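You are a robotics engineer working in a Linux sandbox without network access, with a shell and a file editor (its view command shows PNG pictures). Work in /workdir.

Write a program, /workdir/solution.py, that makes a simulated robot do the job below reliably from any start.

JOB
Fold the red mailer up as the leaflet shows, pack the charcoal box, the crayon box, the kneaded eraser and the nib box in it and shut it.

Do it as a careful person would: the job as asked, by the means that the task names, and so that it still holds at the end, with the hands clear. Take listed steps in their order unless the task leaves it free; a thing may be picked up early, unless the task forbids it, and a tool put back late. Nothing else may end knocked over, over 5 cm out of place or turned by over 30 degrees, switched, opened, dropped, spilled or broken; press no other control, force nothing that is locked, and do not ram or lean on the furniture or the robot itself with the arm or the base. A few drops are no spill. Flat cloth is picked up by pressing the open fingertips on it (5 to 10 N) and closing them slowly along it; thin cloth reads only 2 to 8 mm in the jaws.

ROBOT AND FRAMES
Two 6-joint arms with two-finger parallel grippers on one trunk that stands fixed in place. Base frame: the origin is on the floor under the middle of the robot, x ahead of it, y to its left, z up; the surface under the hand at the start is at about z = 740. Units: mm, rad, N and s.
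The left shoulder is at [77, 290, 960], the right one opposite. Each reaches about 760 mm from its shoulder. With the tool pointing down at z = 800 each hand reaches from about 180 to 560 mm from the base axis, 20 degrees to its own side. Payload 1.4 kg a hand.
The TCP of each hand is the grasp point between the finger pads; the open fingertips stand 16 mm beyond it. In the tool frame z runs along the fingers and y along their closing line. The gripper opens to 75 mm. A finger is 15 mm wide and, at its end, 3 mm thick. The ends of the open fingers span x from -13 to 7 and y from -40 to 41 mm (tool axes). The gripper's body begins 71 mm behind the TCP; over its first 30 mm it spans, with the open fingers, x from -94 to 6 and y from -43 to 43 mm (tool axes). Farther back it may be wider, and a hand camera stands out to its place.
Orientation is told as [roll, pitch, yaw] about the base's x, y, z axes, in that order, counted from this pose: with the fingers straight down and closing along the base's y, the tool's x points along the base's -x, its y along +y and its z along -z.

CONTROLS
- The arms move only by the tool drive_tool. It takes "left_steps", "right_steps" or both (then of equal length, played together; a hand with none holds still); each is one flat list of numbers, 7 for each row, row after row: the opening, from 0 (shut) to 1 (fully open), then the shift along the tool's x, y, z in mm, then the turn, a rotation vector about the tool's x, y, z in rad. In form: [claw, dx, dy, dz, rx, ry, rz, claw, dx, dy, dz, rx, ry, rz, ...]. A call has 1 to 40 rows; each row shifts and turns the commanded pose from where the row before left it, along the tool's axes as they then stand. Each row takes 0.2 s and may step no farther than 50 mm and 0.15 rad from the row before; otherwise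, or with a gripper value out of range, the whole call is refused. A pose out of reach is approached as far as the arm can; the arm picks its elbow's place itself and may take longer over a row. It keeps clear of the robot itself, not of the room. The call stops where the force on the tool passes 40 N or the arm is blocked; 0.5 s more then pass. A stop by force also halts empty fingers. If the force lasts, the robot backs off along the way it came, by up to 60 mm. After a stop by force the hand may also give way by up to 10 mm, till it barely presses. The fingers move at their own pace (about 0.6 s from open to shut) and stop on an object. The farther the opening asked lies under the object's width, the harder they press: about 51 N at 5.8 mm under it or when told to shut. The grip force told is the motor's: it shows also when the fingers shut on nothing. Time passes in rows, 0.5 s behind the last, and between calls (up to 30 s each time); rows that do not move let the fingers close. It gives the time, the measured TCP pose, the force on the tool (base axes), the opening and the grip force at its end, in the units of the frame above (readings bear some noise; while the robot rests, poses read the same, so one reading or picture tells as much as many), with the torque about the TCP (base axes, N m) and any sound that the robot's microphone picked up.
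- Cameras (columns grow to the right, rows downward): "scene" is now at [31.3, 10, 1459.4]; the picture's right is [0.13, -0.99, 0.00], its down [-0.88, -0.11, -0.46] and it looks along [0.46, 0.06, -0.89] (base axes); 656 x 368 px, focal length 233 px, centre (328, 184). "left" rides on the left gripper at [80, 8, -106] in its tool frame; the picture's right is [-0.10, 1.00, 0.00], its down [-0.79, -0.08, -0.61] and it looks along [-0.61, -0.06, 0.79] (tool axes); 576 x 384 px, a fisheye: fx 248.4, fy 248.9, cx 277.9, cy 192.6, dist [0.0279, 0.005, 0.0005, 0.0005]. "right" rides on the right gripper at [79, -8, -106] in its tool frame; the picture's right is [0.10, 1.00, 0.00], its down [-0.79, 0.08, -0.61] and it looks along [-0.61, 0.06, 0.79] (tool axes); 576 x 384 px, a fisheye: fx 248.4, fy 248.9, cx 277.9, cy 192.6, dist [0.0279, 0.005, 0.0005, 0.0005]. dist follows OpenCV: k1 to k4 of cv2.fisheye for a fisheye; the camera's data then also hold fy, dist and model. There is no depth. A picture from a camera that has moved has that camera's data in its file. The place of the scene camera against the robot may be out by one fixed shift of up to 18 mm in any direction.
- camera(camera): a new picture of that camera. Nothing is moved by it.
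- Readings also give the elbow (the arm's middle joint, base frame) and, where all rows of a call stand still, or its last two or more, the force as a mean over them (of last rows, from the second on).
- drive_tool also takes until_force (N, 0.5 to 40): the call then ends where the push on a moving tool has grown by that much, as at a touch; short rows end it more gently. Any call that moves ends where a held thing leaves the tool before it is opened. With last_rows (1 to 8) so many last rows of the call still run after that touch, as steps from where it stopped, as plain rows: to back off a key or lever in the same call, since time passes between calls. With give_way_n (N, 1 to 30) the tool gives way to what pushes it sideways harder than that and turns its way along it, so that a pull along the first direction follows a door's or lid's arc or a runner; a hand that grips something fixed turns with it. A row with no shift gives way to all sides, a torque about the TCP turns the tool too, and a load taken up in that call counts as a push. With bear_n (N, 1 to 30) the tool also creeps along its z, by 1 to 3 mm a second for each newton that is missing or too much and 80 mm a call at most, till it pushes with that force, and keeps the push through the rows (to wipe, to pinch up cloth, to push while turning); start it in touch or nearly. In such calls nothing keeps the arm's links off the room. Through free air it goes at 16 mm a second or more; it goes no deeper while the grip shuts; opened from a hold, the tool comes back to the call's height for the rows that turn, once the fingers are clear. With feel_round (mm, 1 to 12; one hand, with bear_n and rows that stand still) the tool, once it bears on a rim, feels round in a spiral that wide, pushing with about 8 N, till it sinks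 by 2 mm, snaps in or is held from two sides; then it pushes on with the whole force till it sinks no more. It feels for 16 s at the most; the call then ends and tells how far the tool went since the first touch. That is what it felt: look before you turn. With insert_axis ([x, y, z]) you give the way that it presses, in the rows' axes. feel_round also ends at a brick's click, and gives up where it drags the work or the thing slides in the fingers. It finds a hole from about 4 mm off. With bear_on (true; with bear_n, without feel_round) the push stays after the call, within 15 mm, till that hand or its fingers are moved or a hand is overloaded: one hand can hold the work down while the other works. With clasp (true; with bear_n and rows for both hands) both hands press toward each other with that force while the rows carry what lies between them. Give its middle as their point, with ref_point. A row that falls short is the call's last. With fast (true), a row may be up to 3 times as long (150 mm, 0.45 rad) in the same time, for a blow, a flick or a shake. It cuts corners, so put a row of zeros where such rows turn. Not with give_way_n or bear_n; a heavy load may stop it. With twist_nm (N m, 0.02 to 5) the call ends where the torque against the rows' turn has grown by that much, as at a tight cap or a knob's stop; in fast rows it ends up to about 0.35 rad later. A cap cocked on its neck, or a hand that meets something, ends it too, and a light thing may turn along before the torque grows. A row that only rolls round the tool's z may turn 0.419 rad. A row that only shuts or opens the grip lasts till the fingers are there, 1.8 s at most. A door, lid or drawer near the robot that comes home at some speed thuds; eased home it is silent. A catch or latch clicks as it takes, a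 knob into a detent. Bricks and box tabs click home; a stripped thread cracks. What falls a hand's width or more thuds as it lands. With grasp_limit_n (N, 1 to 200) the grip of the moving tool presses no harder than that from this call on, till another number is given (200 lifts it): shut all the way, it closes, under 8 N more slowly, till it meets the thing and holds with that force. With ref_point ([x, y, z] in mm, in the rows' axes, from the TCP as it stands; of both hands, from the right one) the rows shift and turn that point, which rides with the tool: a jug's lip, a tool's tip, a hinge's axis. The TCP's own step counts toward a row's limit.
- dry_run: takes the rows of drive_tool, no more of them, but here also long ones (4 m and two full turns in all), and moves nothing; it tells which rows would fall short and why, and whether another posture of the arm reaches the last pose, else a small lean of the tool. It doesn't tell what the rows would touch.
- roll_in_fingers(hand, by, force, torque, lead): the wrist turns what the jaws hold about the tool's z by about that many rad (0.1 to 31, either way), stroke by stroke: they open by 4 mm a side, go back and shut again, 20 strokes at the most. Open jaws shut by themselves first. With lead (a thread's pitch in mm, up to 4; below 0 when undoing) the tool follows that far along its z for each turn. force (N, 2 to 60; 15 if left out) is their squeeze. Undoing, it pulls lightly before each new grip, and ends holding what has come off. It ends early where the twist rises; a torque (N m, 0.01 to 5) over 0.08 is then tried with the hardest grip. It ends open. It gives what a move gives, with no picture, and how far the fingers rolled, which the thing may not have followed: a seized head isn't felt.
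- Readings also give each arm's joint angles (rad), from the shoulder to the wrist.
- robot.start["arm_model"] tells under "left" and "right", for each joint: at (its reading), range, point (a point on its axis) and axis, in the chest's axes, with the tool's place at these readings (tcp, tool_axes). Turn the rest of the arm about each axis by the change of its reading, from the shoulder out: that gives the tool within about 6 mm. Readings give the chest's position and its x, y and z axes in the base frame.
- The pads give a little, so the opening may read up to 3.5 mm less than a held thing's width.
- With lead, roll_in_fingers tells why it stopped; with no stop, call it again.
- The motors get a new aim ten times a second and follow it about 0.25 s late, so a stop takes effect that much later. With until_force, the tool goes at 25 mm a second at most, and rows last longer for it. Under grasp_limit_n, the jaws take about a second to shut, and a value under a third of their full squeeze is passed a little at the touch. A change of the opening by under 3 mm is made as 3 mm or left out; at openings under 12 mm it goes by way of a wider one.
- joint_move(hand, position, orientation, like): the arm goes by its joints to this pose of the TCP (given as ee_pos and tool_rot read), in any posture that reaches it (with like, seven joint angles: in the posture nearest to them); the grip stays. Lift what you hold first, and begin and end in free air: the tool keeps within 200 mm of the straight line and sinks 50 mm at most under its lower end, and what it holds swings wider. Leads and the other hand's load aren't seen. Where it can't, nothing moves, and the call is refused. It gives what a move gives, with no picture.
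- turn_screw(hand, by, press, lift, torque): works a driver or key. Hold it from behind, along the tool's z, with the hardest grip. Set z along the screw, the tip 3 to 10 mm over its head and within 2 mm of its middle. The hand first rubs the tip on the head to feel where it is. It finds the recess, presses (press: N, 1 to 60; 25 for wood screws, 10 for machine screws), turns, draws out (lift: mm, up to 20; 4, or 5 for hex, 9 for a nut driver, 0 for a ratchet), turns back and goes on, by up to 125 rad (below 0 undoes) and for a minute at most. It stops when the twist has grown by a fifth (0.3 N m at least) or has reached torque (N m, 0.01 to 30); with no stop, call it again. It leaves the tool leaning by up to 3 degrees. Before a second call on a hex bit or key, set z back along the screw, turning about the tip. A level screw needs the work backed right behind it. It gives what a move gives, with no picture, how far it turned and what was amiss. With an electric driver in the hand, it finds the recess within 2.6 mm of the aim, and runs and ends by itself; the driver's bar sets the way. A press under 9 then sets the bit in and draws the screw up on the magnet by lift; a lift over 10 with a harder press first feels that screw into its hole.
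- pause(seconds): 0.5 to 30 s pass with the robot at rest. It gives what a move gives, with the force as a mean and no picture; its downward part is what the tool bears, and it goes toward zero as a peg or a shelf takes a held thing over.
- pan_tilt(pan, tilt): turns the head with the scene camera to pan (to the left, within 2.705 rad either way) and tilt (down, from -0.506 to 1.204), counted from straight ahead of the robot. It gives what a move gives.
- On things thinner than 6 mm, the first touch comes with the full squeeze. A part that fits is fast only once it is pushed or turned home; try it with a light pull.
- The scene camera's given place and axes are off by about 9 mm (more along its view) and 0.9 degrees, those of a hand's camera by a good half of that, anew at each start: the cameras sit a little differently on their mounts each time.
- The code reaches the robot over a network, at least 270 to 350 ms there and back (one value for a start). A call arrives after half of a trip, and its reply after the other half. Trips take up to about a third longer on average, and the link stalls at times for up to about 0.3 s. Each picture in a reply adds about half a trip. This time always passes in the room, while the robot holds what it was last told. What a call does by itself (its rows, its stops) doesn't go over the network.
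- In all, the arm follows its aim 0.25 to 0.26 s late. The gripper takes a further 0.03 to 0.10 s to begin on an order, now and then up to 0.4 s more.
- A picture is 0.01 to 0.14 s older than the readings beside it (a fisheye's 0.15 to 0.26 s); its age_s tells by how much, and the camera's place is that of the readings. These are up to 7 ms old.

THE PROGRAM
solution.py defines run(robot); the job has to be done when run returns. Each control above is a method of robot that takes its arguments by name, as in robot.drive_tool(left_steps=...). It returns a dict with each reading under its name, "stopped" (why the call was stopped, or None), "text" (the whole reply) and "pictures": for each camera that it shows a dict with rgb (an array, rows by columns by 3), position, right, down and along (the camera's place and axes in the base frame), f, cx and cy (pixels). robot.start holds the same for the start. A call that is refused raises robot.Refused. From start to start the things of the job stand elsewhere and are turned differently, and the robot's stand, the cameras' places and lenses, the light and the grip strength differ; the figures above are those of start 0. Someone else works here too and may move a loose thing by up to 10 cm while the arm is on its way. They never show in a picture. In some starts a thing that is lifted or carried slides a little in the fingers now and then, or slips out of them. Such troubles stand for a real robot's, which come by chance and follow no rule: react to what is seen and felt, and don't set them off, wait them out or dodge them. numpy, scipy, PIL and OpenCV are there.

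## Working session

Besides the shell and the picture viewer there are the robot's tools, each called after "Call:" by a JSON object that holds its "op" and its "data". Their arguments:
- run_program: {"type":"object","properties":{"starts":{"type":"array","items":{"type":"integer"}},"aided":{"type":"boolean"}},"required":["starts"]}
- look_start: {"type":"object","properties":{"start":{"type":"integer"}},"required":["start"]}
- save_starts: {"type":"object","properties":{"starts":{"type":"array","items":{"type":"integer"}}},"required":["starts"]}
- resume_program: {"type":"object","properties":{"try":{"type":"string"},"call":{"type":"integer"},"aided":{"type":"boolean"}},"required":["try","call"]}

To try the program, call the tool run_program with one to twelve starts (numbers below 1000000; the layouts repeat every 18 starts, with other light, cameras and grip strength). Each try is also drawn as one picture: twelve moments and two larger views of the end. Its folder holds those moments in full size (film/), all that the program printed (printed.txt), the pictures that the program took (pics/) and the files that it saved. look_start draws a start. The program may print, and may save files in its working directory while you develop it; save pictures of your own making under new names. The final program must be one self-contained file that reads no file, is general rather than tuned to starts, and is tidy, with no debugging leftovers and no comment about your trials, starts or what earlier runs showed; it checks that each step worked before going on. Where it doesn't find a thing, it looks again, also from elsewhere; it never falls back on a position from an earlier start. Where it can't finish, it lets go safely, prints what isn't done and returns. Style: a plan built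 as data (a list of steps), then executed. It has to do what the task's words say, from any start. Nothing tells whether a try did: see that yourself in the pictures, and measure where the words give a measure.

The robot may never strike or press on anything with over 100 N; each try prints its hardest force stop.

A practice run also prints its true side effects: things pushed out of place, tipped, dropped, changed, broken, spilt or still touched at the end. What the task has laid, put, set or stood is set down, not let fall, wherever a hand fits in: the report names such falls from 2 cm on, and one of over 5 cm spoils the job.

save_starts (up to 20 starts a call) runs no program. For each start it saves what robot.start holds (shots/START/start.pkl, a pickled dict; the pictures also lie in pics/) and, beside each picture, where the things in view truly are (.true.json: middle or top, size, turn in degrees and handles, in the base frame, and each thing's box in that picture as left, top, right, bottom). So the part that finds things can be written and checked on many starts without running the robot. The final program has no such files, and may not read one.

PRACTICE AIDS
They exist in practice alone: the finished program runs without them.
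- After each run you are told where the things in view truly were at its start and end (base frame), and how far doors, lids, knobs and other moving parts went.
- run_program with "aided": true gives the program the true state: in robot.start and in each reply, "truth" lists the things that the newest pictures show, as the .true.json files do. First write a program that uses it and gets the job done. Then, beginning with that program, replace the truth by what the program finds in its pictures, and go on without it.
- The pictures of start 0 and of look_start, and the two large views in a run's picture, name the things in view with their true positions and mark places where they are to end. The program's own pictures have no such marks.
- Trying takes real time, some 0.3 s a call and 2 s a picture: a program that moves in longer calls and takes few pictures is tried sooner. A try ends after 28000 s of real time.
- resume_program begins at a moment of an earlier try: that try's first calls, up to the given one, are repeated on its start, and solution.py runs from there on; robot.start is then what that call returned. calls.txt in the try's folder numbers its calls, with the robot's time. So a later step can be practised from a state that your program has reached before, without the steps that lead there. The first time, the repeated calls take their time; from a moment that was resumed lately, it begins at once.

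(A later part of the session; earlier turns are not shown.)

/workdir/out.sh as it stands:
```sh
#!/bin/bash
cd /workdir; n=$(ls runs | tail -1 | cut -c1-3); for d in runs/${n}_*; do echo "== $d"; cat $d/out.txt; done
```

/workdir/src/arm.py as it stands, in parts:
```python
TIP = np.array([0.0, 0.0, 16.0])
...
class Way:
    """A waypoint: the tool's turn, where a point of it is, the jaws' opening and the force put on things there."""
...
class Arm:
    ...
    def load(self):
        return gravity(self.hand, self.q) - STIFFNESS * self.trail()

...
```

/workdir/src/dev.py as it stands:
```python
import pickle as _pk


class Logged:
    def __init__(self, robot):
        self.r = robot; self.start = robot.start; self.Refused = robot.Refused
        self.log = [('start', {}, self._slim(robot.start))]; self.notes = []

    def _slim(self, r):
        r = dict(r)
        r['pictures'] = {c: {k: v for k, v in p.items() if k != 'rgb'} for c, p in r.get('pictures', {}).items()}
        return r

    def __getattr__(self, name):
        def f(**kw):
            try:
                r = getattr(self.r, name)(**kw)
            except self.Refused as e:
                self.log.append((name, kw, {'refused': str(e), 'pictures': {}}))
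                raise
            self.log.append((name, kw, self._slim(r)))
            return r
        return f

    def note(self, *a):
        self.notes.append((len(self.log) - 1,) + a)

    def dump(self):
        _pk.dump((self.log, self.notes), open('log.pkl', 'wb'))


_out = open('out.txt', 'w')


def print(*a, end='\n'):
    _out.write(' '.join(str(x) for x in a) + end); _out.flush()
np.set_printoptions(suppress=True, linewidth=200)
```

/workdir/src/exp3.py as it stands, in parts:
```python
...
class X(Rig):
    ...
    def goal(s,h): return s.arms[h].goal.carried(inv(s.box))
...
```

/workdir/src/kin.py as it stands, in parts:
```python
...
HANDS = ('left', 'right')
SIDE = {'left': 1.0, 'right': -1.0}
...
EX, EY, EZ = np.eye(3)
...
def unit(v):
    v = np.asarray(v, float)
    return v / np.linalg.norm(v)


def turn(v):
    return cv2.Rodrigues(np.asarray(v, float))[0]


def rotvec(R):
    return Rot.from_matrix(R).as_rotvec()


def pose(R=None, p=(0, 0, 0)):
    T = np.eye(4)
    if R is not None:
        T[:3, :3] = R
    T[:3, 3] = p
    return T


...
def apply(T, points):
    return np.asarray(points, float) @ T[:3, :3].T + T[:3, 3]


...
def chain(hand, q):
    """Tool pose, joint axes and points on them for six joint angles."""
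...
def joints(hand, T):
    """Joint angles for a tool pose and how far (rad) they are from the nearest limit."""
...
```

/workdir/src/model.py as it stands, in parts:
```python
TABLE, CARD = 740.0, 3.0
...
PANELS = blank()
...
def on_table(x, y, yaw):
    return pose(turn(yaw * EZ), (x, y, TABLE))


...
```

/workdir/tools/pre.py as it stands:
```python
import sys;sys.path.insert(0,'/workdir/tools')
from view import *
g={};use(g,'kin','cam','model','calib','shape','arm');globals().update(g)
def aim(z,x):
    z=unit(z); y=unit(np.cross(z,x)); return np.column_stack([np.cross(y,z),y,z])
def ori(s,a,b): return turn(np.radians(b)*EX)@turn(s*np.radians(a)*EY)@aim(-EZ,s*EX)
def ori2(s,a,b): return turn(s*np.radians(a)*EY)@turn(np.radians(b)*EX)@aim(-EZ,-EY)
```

```bash
cd /workdir; ./out.sh
```

```text
== runs/024_start1
rear [215.   -8.2   1.2 145.7  -8.1  10.7] 0.5  3 land r [215.   -8.2   1.2] goal [214.9  -6.   -3. ] F [-0.2 -0.  -4.3] w 69.9  | box [ 0.  0. -0.] 0 {}
rear [204.2  -8.6   1.  134.9  -8.4  10.7] 0.6  5 slid r [204.2  -8.6   1. ] goal [203.9  -6.   -2. ] F [-2.1  0.1 -2.5] w 69.9  | box [-7.  1. -1.] 0 {}
rear [203.2  -7.5   1.5 133.3  -7.8   4. ] 0.0  7 press r [133.3  -7.8   4. ] goal [134.3  -8.6   4.6] F [ -0.6   0.1 -17.3] w 69.9  | box [-9.  1. -1.] 0 {}
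rear [202.7  -7.6   1.3 133.6  -7.9   3.9] 11.9  9 shut r [133.2  -7.9   4. ] goal [134.3  -8.6   4.6] F [ -0.6   0.1 -17.4] w 69.2  | box [-9.  1. -1.] 0 {}
rear [175.4  -8.7  37.6 138.6  -7.9   5. ] 0.1 11 42 r [130.8  -7.8  -1.9] goal [134.3  -8.6   4.6] F [  0.4   0.1 -18.3] w 49.2  | box [-11.   2.  -1.] 0 {'inner R': 5.8}
rear [206.8  -8.2  65.3 131.7  -8.1  65.3] 0.1 14 off r [134.3  -8.1  65.3] goal [134.3  -8.6  64.6] F [-0.  0. -0.] w 75.1  | box [-11.   2.  -1.] 0 {}
 17 hold l [-58.3   0.4   3.9] goal [-60.   0.   2.] F [ -0.3  -0.  -18.4] w 0.0
 19 under r [211.3 -10.4   3.4] goal [200.2  -8.    5. ] F [-3.8 -0.2 -3. ] w 0.0  | box [ 2.  1. -0.] 0 {}
 21 (12, 20, 35, 0, 28) r [200.3 -11.   32.5] goal [187.   -8.   32.4] F [-5.7  0.3 -1.8] w 0.0  | box [ 2.  1. -0.] 0 {'inner R': 25.2, 'top R': 13.8}
 23 (35, 30, 34, 0, 20) r [161.6  -9.3  67.9] goal [161.8  -8.   67.4] F [-1.8  0.1 -0.7] w 0.0  | box [ 2.  1. -0.] 0 {'inner R': 52.1, 'top R': 11.9, 'outer R': 19.3}
 25 (60, 45, 33, 0, 5) r [115.1  -9.6  86.7] goal [118.5  -8.   86.6] F [-1.2  0.   0.5] w 0.0  | box [ 2.  1. -0.] 0 {'inner R': 60.0, 'outer R': 48.8}
 27 (80, 58, 32, 10, 0) r [69.9 -9.2 84.4] goal [82.3 -8.  82.8] F [-0.6  0.4 -0.8] w 10.0  | box [ 2.  1. -0.] 0 {'top R': 10.4, 'outer R': 80.4}
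 29 (88, 72, 31, 35, 0) r [53.7 -8.1 75. ] goal [67.5 -8.  72.3] F [-0.5  0.3 -2.4] w 35.1  | box [ 2.  1. -0.] 0 {'inner R': 63.9, 'outer R': 91.0}
 31 (90, 90, 30, 44, 0) r [49.  -7.8 64.4] goal [63.3 -8.  60.9] F [-0.1  0.3 -3.8] w 44.0  | box [ 2.  1. -0.] 0 {'inner R': 73.8, 'outer R': 93.9}
 33 (90, 110, 31, 42, 0) r [39.2 -8.6 62.8] goal [62.8 -8.  49.3] F [ -0.4   2.1 -10.1] w 40.7  | box [ 2.  1. -0.] 0 {'inner R': 63.9, 'top R': 8.1, 'outer R': 106.2}
 35 (90, 130, 33, 36, 0) r [ 47.3 -12.9  33. ] goal [65.6 -8.  37.4] F [ 2.4 -1.  -1.5] w 35.9  | box [ 2.  1. -0.] 0 {'inner R': 95.2, 'top R': 13.2, 'outer R': 122.9}
 37 (90, 150, 33, 26, 0, 0.5) r [ 54.4 -12.6  32.6] goal [73.6 -8.  28.5] F [ 1.9  2.  -6.8] w 27.0  | box [ 2.  1. -0.] 0 {'inner R': 113.9, 'top R': 7.5}
 39 14 r [ 74.9 -12.1  35. ] goal [94.7 -8.  20. ] F [  1.1   5.4 -11.3] w 18.5  | box [ 2.  1. -0.] 0 {'inner R': 140.9, 'top R': -5.5, 'outer R': 117.3}
 41 shut r [ 75.  -12.1  35.1] goal [94.7 -8.  20. ] F [  1.1   5.5 -11.3] w 18.1  | box [ 2.  1. -0.] 0 {}
 43 press r [74.6 -9.8 37. ] goal [94.7 -8.  20. ] F [  0.4   5.2 -21.6] w 17.8  | box [ 2.  1. -0.] 0 {'inner R': 143.2}
 45 open r [87.1 -5.5 29.2] goal [94.7 -8.  20. ] F [ 0.6  2.  -4.6] w 40.3  | box [ 2.  1. -0.] 0 {'inner R': 131.2, 'top R': 5.7, 'outer R': 92.3}
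 47 up r [ 93.2  -8.  100.1] goal [ 94.7  -8.  100. ] F [ 0.5 -0.3  1.2] w 40.3  | box [ 2.  1. -0.] 0 {'inner R': 84.3, 'top R': 1.6, 'outer R': 67.7}
  | box [ 2.  1. -0.] 0 {}
rear [-149.6   62.2    0.4  -93.1   62.4    8.1] 0.0 52 land l [-149.6   62.2    0.4] goal [-148.5   66.    -3. ] F [ 0.5  1.6 -5.1] w 57.0  | box [ 0.  0. -0.] 0 {}
rear [-138.8   63.9    0.8  -81.9   64.1    8. ] 1.2 54 slid l [-138.6   63.9    0.8] goal [-137.5   66.    -2. ] F [ 2.8  1.5 -4.8] w 57.4  | box [ 4. -0. -0.] 0 {}
rear [-137.8   66.4    1.6  -80.8   66.5    3.7] 0.3 56 press l [-80.8  66.5   3.7] goal [-81.7  63.9   3.8] F [  0.6  -0.3 -17.2] w 57.0  | box [ 4. -0. -0.] 0 {}
rear [-137.3   66.3    1.8  -82.5   66.5    3.7] 8.8 58 shut l [-81.4  66.5   3.7] goal [-81.7  63.9   3.8] F [  0.7  -0.2 -17.2] w 54.8  | box [ 4. -0. -0.] 0 {}
rear [-124.6   63.4   31.5  -90.7   63.3    4.5] 5.8 60 38 l [-85.4  63.3   0.2] goal [-81.7  63.9   3.8] F [  0.4  -0.7 -18.6] w 43.3  | box [ 6. -1. -0.] 0 {'back ear L': 40.1}
rear [-142.8   64.2   63.6  -77.7   64.    63.7] 0.0 63 off l [-81.8  64.   63.7] goal [-81.7  63.9  63.8] F [ 0.2  0.3 -0.7] w 65.1  | box [ 9. -1. -0.] 0 {'back ear L': 12.4}
 66 under l [-128.3   66.3    4.6] goal [-127.9   66.     4.5] F [ 0.9  0.7 -0.9] w 22.2  | box [ 4. -0. -0.] 0 {'back ear L': 15.8}
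 68 shut l [-120.4   73.6   24.9] goal [-130.9   66.     7.5] F [-1.6  0.1 -2.6] w 1.9  | box [ 0.  1. -3.] 0 {'back ear L': 38.9}
[ 2.3  2.2 -1.4] [-576.  625.  318.] 70 90 l [-91.3  68.5  39.1] goal [-94.8  66.   35.8] F [-0.5 -0.1 -0.4] w 1.9  | box [ 4.  0. -1.] 1 {'back ear L': 89.0}
[ 0.3  1.3 -1.3] [ -37. -197. -165.] 72 open l [-118.8   64.1   25.6] goal [-117.8   66.    27. ] F [ 0.3  0.2 -0.1] w 20.0  | box [ 1. -1. -1.] 0 {'back ear L': 45.3}
[-0.5  2.5 -1. ] [-360. -197. -511.] 74 shut l [-117.    66.    22.7] goal [-116.9   66.    22.8] F [-0.5 -0.7  0.5] w 2.2  | box [-0.  1. -0.] 0 {}
[ 3.6  1.7 -2.9] [-361. 1011. 1165.] 76 142 l [-70.2  65.8  21.1] goal [-70.6  66.   20.4] F [-0.4 -0.3 -1.7] w 2.2  | box [-1. -1. -0.] 0 {'back ear L': 142.3}
[ 0.4  0.7 -0.2] [-317.   -3.   47.] 78 roll l [-58.9  60.6  12.7] goal [-67.2  66.   19.1] F [ 0.4  0.  -1.6] w 44.8  | box [15.  1. -0.] 0 {'back ear L': 157.4}
[ 0.5  0.6 -6.4] [ 400.  239. -106.] 80 165 l [-56.2  61.7   9.8] goal [-63.6  66.   11.4] F [ 0.4  1.2 -4.3] w 44.8  | box [16.  3. -0.] 0 {'back ear L': 164.1}
[  1.    1.8 -20.5] [754. 827. -67.] 82 178 l [-54.5  61.9   9.1] goal [-62.2  66.    4.1] F [ -0.1   3.3 -18. ] w 44.0  | box [16.  3. -0.] 0 {}
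[-1.2 -1.6 -0. ] [ 513. -320. -119.] 84 free l [-102.3   65.4   33.2] goal [-102.    66.    33.4] F [ 0.1  0.4 -0.3] w 44.8  | box [18.  3. -1.] 0 {'back ear L': 96.7}
[-0.9 -1.  -2.6] [ 609. -644.   71.] 87 60 l [-109.7   68.4   30.6] goal [-110.2   66.    28.1] F [-0.2 -0.4  0.7] w 1.9  | box [ 2.  6. -0.] 0 {'back ear L': 60.1}
[ 1.3  1.8 -2. ] [-217.  217.  105.] 89 open l [-98.8  66.9  35. ] goal [-100.1   66.    31.7] F [ 0.4  1.3 -2.2] w 40.0  | box [ 3.  6. -0.] 0 {'back ear L': 77.8}
[0.2 0.7 0. ] [-249.  175. -150.] 92 38 l [-119.4   67.4   22.3] goal [-119.    66.    20.4] F [ 0.3 -0.1 -0.8] w 1.9  | box [ 3.  6. -0.] 0 {'back ear L': 37.7}
[-0.1 -0.3  0.9] [-28. 130.   7.] 94 open l [-110.6   65.6   27.1] goal [-111.1   66.    27.5] F [-0.1  0.1 -0. ] w 40.0  | box [ 4.  7. -0.] 0 {'back ear L': 67.0}
```

```bash
cd /workdir; ls runs/024_start1/pics | grep png | tr '\n' ' ' | cut -c1-600; python tools/mont.py last 3 0.8 '13:22'
```

```text
000_left.png 000_right.png 000_scene.png 005_right.png 007_right.png 010_right.png 013_right.png 015_right.png 019_right.png 026_right.png 029_right.png 031_right.png 034_right.png 036_right.png 038_right.png 041_right.png 043_right.png 046_right.png 048_right.png 050_right.png 053_right.png 055_right.png 058_right.png 060_right.png 063_scene.png 066_left.png 069_left.png 072_left.png 075_left.png 077_left.png 081_left.png 085_left.png 087_left.png 090_left.png 092_left.png 095_left.png 098_left.png 100_left.png 102_left.png 105_left.png 107_left.png 111_left.png 113_left.png 117_left.png 119_
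9
```

View /workdir/pics/t.png

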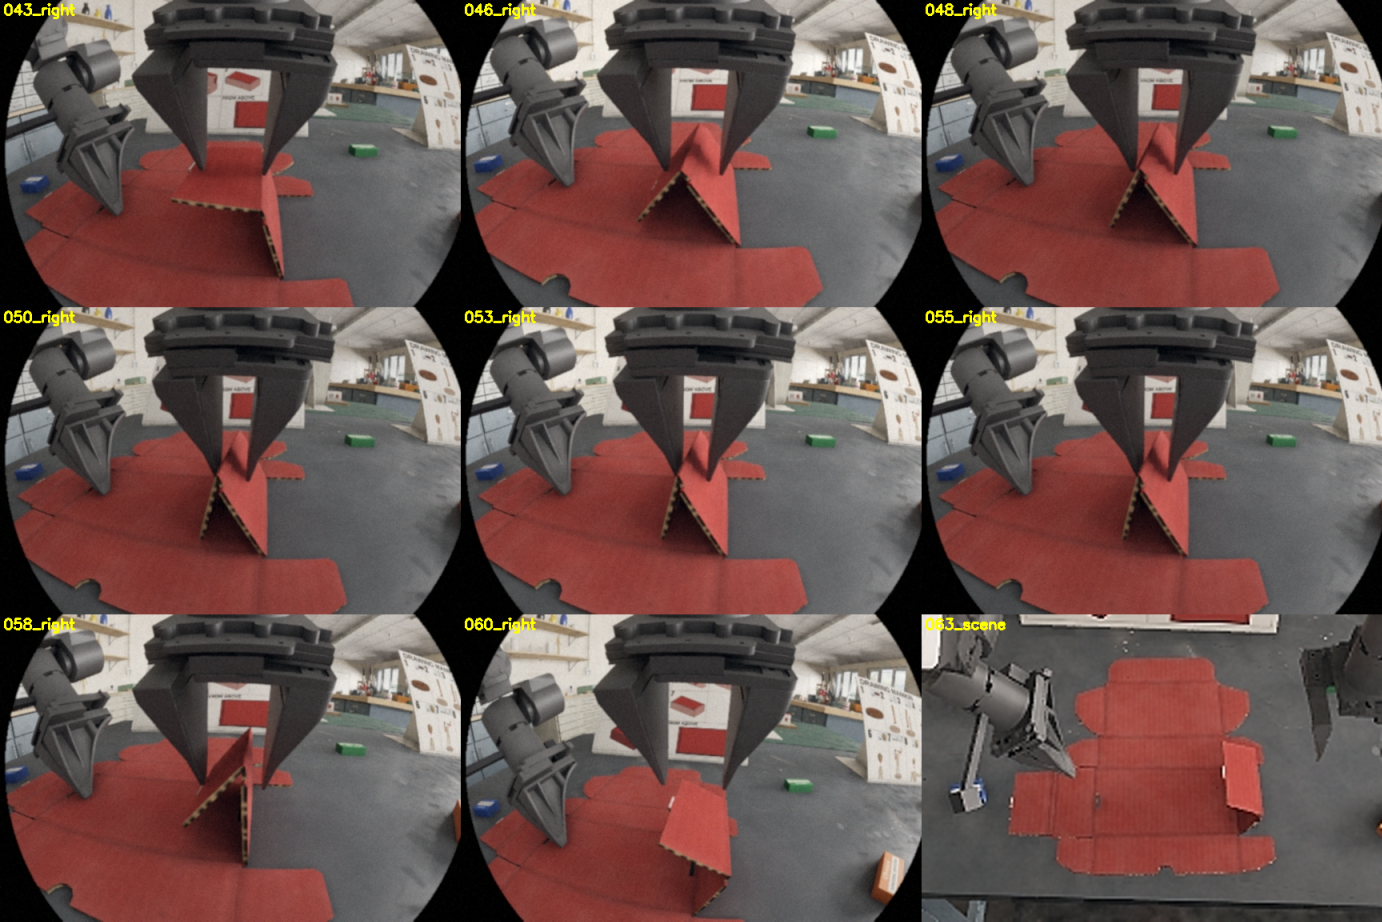

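```bash
cd /workdir; cp /tmp/top.py tools/top.py; cat tools/top.py; python tools/top.py; python - <<'E'
import json,glob
for s in range(18):
    d={}
    for f in glob.glob(f'/workdir/shots/{s}/pics/*.true.json'):
        j=json.load(open(f)); j=j if isinstance(j,list) else j.get('things',j)
        for t in j:
            if t['name'] in('red mailer','charcoal box','crayon box','kneaded eraser','nib box'): d[t['name']]=(*[int(x) for x in t['centre'][:2]],int(t['yaw']))
    print(s,*[d.get(k) for k in('red mailer','charcoal box','kneaded eraser','crayon box','nib box')])
E
```

```text
import sys;sys.path.insert(0,'/workdir/tools')
from common import *
use(globals(),'kin','cam','model','calib')
ims=[]
for s in range(18):
    st=pickle.load(open(f'shots/{s}/start.pkl','rb'));p=st['pictures']['scene']
    xs=np.arange(950,50,-3.);ys=np.arange(600,-600,-3.)
    P=np.stack(np.broadcast_arrays(xs[:,None],ys[None],740.),-1)
    im=sample(p['rgb'],project(p,apply(inv(camera_pose(p)),P)))[:,:,::-1].copy()
    for X in range(100,901,100):
        r=int((950-X)/3);cv2.line(im,(0,r),(12,r),(0,255,255));cv2.line(im,(195,r),(205,r),(0,255,255));cv2.putText(im,str(X),(14,r+4),0,.35,(0,255,255))
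    cv2.putText(im,str(s),(350,25),0,.8,(0,255,255),2);ims.append(im)
mont(ims,5)
0 (362, -55, 70) (250, 348, -70) (336, 211, 171) (448, -322, 61) (585, -184, 41)
1 (377, 3, -87) (542, 316, -117) (378, 283, 107) (357, -305, -44) (585, -254, 97)
2 (465, 150, -43) (525, 444, 3) (395, 415, -29) (671, -55, 101) (432, -204, -159)
3 (354, -79, -129) (334, 308, 150) (543, 112, -139) (348, -361, 146) (482, -359, 24)
4 (486, -78, 139) (588, 147, -32) (657, 52, -87) (408, -434, -154) (548, -340, 42)
5 (476, 15, -107) (467, 413, -40) (482, 292, -120) (429, -323, 6) (541, -182, -127)
6 (442, -68, 85) (572, 246, -21) (582, 108, 13) (498, -438, 165) (353, -383, 92)
7 (399, -32, 93) (335, 263, 101) (520, 243, -178) (424, -293, 94) (326, -426, -31)
8 (409, 67, 111) (368, 353, 37) (481, 293, 76) (407, -269, 60) (485, -312, -100)
9 (460, 33, -61) (580, 281, 8) (702, 268, -73) (564, -234, 174) (554, -408, -143)
10 (431, 23, -73) (423, 330, -115) (739, 170, -16) (578, -330, 61) (496, -296, 31)
11 (428, -80, -77) (513, 135, 9) (397, 182, 20) (339, -297, 67) (619, -235, -18)
12 (432, -74, -63) (323, 251, -128) (439, 132, 175) (408, -296, 111) (327, -313, 117)
13 (410, -9, -172) (511, 220, -67) (362, 239, -34) (605, -222, 176) (453, -325, -81)
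14 (431, -78, -97) (469, 217, 41) (350, 185, -41) (454, -370, -86) (304, -336, 71)
15 (316, -28, -79) (475, 261, -109) (485, 355, -39) (289, -315, 172) (508, -176, -161)
16 (329, -65, -67) (449, 250, 47) (566, 144, -131) (503, -308, 82) (347, -343, 138)
17 (464, 122, -80) (605, 360, -178) (452, 421, -174) (377, -90, -76) (500, -186, 40)
```

View /workdir/pics/t.png

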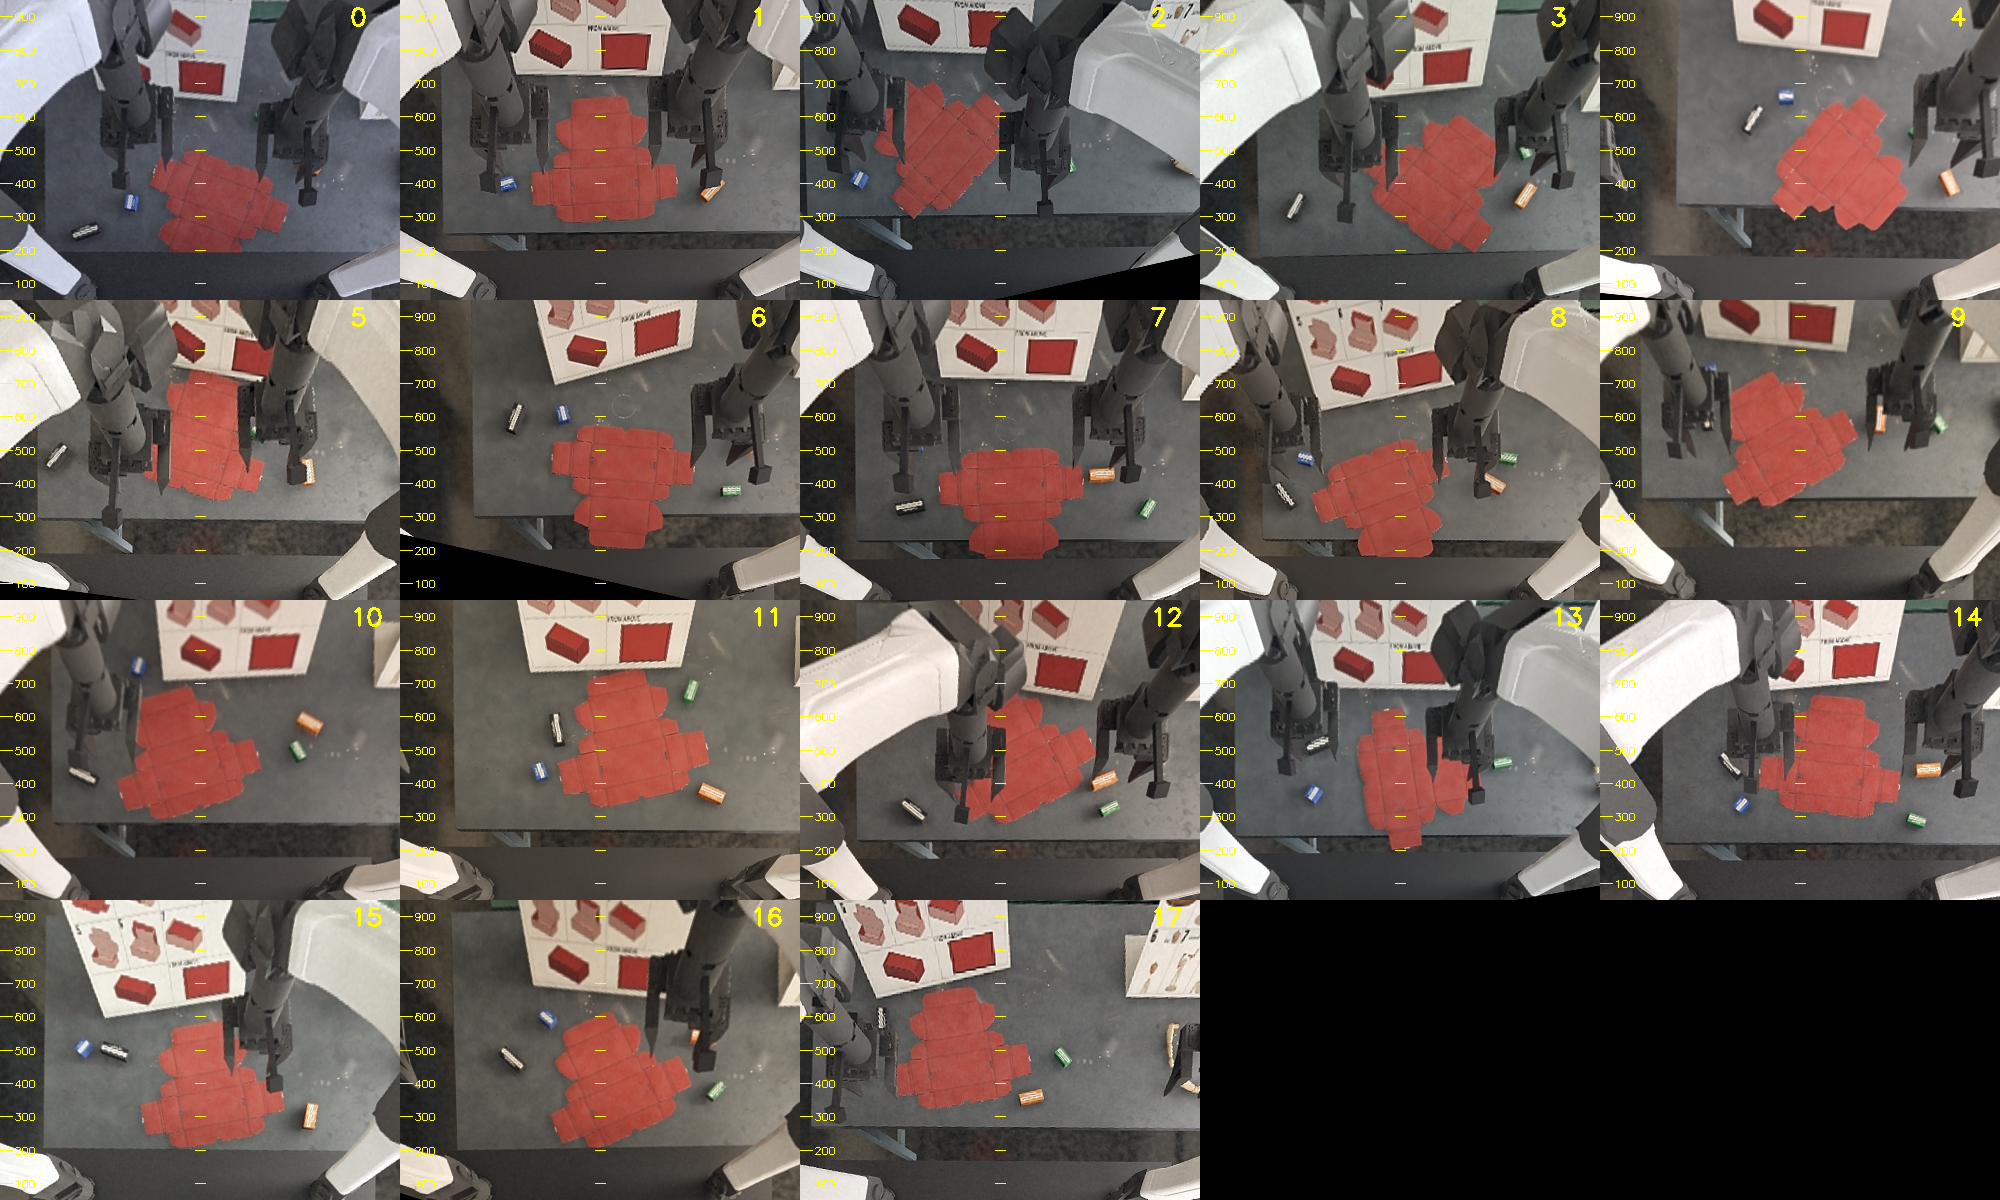

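```bash
cd /workdir; cat > src/flap.py <<'E'
CORNER = TIP + 6.0 * EX
MIDDLE = np.array([0.0, 50.0, 0.0])
PINCH_ANGLE = 45.0


def swung(a, b, degrees):
    return np.cos(np.radians(degrees)) * np.asarray(a) + np.sin(np.radians(degrees)) * np.asarray(b)


def tool(back, camera, lean=0.0):
    """Tool axes with the wrist toward back, then leaned toward the side that the camera is on."""
    z = -swung(back, camera, lean)
    y = unit(np.cross(z, camera))
    return np.column_stack([np.cross(y, z), y, z])


def fingertip(R, toward, opening, outside=0.0):
    """The tool point at the corner of the finger that lies toward a direction."""
    return CORNER + (opening / 2 + outside) * np.sign(R[:, 1] @ toward) * EY


def ease(hand, T):
    """How well an arm holds a pose: the room in its joints, and between its wrist and the stand's plate."""
    q, room = joints(hand, T)
    _, axes, at = chain(hand, q)
    balls = np.array([at[3], (at[2] + at[3]) / 2, at[4] + 60 * SIDE[hand] * axes[4], at[4], apply(T, (85, 0, -120))])
    gap = np.hypot(np.maximum(balls[:, 0] - 150, 0), np.maximum(np.abs(balls[:, 2] - 872) - 23, 0))
    return min(room, (gap - [52, 46, 46, 36, 27]).min() / 100)


def placed(x, y, degrees):
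    """The box's pose with the blank's middle at x, y, turned from where the lid points straight ahead."""
    return on_table(x, y, np.radians(degrees - 90)) @ pose(None, -MIDDLE)


def slide(start, end):
    """Poses of the box on its way from one to another, turning about the blank's middle."""
    a, b = apply(start, MIDDLE), apply(end, MIDDLE)
    spin = rotvec(end[:3, :3] @ start[:3, :3].T)
    count = 1 + int(max(np.linalg.norm(spin) / 0.13, np.linalg.norm(b - a) / 30))
    return [pose(turn(t * spin) @ start[:3, :3], a + min(1.0, 2.5 * t) * (b - a)) @ pose(None, -MIDDLE)
            for t in np.linspace(0, 1, count + 1)[1:]]


class Grip:
    """A way for one hand to take a flap whose crease lies on the table."""

    def __init__(self, hand, name, hinge, length, camera, lean):
        self.hand, self.name, self.length, self.lean = hand, name, length, lean
        self.hinge, self.axis = np.array([*hinge, CARD / 2]), PANELS[name][2]
        self.out, self.camera = np.cross(EZ, self.axis), camera * self.axis

    def along(self, angle):
        return swung(self.out, EZ, angle)

    def tool(self, angle):
        return tool(self.along(angle), self.camera, self.lean)

    def way(self, angle, depth, opening=0.0, press=0.0, torque=0.0):
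        lever = (self.length - depth) * self.along(angle)
        return Way(self.tool(angle), self.hinge + lever, opening, -press * EZ, CORNER,
                   torque * self.axis + press * np.cross(lever, EZ))

    def ease(self, box, angles, depth=15.0):
        return min(ease(self.hand, box @ self.way(angle, depth).pose) for angle in angles)

    def ease_to_take(self, box):
        edge = self.hinge + self.length * self.out
        ways = [Way(self.tool(PINCH_ANGLE), edge + 15 * self.out, 0), Way(self.tool(82), edge - 25 * self.out, 0),
                Way(self.tool(90), edge + 60 * EZ, 0), Way(self.tool(128), edge - 30 * self.out + 18 * EZ, 0)]
        return min(ease(self.hand, box @ way.pose) for way in ways)


SPOTS = {'front': ([(-40, -51.6), (40, -51.6)], 52.1), 'tuck': ([(-35, 203.8), (35, 203.8)], 45.6),
         'inner L': ([(-158.2, -28), (-158.2, 28)], 49.7), 'inner R': ([(158.2, -28), (158.2, 28)], 49.7)}


def grips(name, hands=HANDS):
    hinges, length = SPOTS[name]
    return [Grip(hand, name, hinge, length, camera, lean)
            for hand in hands for hinge in hinges for camera in (-1, 1) for lean in (0, 18, 32)]


def best_carry(box, goal, names):
    """The grip, the flap's angle and the poses that take the box farthest toward a goal."""
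    path, options = slide(box, goal), []
    for name in names:
        for grip in grips(name):
            room = grip.ease_to_take(box)
            for angle in ((55, 75, 95) if name == 'front' else (48,)) if room > 0.12 else ():
                rooms = np.minimum.accumulate([room] + [grip.ease(T, [angle]) for T in path])
                count = (rooms > 0.1).sum() - 1
                merit = count + min(rooms[count], 0.3) - grip.lean / 500 + 2 * (name == 'front' and count > 1)
                options.append((merit, grip, angle, path[:count]))
    return max(options, key=lambda option: option[0], default=(0, None, 0, []))[1:]
E
cat > /tmp/r.py <<'E'
import sys;sys.path.insert(0,'/workdir/tools')
from pre import *
use(g,'flap');globals().update(g)
L=[(362,-55,70),(377,3,-87),(465,150,-43),(354,-79,-129),(486,-78,139),(476,15,-107),(442,-68,85),(399,-32,93),(409,67,111),(460,33,-61),(431,23,-73),(428,-80,-77),(432,-74,-63),(410,-9,-172),(431,-78,-97),(316,-28,-79),(329,-65,-67),(464,122,-80)]
foot=[640,725,710,655,780,705,700,710,620,800,710,730,680,680,680,600,670,655]
for k,(x,y,yaw) in enumerate(L):
    B=on_table(x,y,np.radians(yaw));t=(yaw+90+180)%360-180;Xs=min(420,foot[k]-240);txt=''
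    for s in (np.sign(t),-np.sign(t)):
        B=on_table(x,y,np.radians(yaw));goal=placed(Xs,-45*s,105*s);h='right' if s>0 else 'left'
        txt+=' || %s %.2f:'%(h[0],max(min(q.ease(goal,(45,90,148),22),q.ease_to_take(goal)) for q in grips('front',[h])))
        for i in range(3):
            gr,an,path=best_carry(B,goal,('front','inner L','inner R'))
            if not path: txt+=' STUCK';break
            txt+=' [%s %s l%d a%d %d/%d]'%(gr.hand[0],gr.name,gr.lean,an,len(path),len(slide(B,goal)));B=path[-1]
            if np.allclose(B,goal): break
    print(k,t,Xs,txt)
E
python /tmp/r.py
```

```text
0 160 400  || r 0.43: [r inner L l0 a48 4/8] [r front l32 a55 4/4] || l 0.43: [l inner R l18 a48 8/13] [l inner R l0 a48 1/5] [l front l32 a55 4/4]
1 3 420  || r 0.42: [r inner R l32 a48 6/14] STUCK || l 0.42: [l inner L l32 a48 6/15] STUCK
2 47 420  || r 0.42: [l front l32 a95 8/9] [r front l0 a55 1/1] || l 0.42: [l front l18 a95 14/21] [l front l18 a55 7/7]
3 -39 415  || l 0.42: [l inner L l32 a48 1/9] [r front l18 a95 2/8] STUCK || r 0.42: [l inner L l32 a48 8/20] [r inner R l32 a48 4/12] STUCK
4 -131 420  || l 0.42: STUCK || r 0.42: STUCK
5 -17 420  || l 0.42: [l inner L l32 a48 3/12] [r front l32 a95 5/9] [l front l18 a55 4/4] || r 0.42: [r inner R l32 a48 8/17] STUCK
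6 175 420  || r 0.42: [r inner L l0 a48 7/10] [r front l32 a55 3/3] || l 0.42: [l inner R l32 a48 6/11] [l inner R l0 a48 2/5] [l front l32 a55 3/3]
7 -177 420  || l 0.42: [l inner R l18 a48 6/10] [l front l32 a55 4/4] || r 0.42: [r inner L l0 a48 8/11] [r front l32 a55 3/3]
8 -159 380  || l 0.43: [l inner R l0 a48 3/8] [l front l32 a55 5/5] || r 0.43: [r inner L l18 a48 8/13] STUCK
9 29 420  || r 0.42: [l front l18 a95 8/11] [r front l18 a55 3/3] || l 0.42: [l front l32 a95 10/18] STUCK
10 17 420  || r 0.42: [r inner R l32 a48 3/12] STUCK || l 0.42: [l inner L l32 a48 8/17] STUCK
11 13 420  || r 0.42: [r inner R l32 a48 4/13] STUCK || l 0.42: [l inner L l32 a48 7/16] [l inner L l32 a48 1/9] STUCK
12 27 420  || r 0.42: [r inner R l32 a48 2/11] STUCK || l 0.42: [r inner R l32 a48 5/18] [l inner L l32 a48 5/13] STUCK
13 -82 420  || l 0.42: [l front l32 a55 4/4] || r 0.42: [l front l32 a95 14/24] [r inner L l18 a48 6/10] [r front l32 a55 4/4]
14 -7 420  || l 0.42: [l inner L l32 a48 5/14] STUCK || r 0.42: [r inner R l32 a48 7/16] STUCK
15 11 360  || r 0.42: [r inner R l32 a48 5/13] [r inner R l32 a48 1/8] STUCK || l 0.42: [l inner L l0 a48 5/16] [l inner L l32 a48 4/11] STUCK
16 23 420  || r 0.42: [r inner R l32 a48 3/12] STUCK || l 0.42: [r inner R l18 a48 6/18] [l inner L l32 a48 3/12] STUCK
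17 10 415  || r 0.42: [r inner R l32 a48 5/13] STUCK || l 0.42: [l inner L l32 a48 8/16] STUCK
```

```bash
cd /workdir && ls && wc -l src/*.py tools/*.py && cat go.sh build.sh out.sh
```

```text
build.sh
geo0.py
go.sh
out.sh
pics
runs
shots
solution.py
src
start0
tools
  139 src/arm.py
    2 src/cal1.py
  131 src/calib.py
   32 src/cam.py
   37 src/dev.py
   47 src/exp1.py
   42 src/exp2.py
   63 src/exp3.py
   95 src/flap.py
   98 src/kin.py
   43 src/m1.py
   56 src/m2.py
   13 src/m3.py
   78 src/model.py
   30 src/shape.py
   31 tools/check.py
   26 tools/common.py
   24 tools/mock.py
   27 tools/mont.py
    7 tools/pre.py
   13 tools/top.py
   27 tools/view.py
 1061 total
#!/bin/bash
cd /workdir; ./build.sh kin.py cam.py model.py calib.py shape.py arm.py dev.py cal1.py exp3.py "$@" && python tools/check.py
#!/bin/bash
cd /workdir/src; cat "$@" > ../solution.py
#!/bin/bash
cd /workdir; n=$(ls runs | tail -1 | cut -c1-3); for d in runs/${n}_*; do echo "== $d"; cat $d/out.txt; done
```

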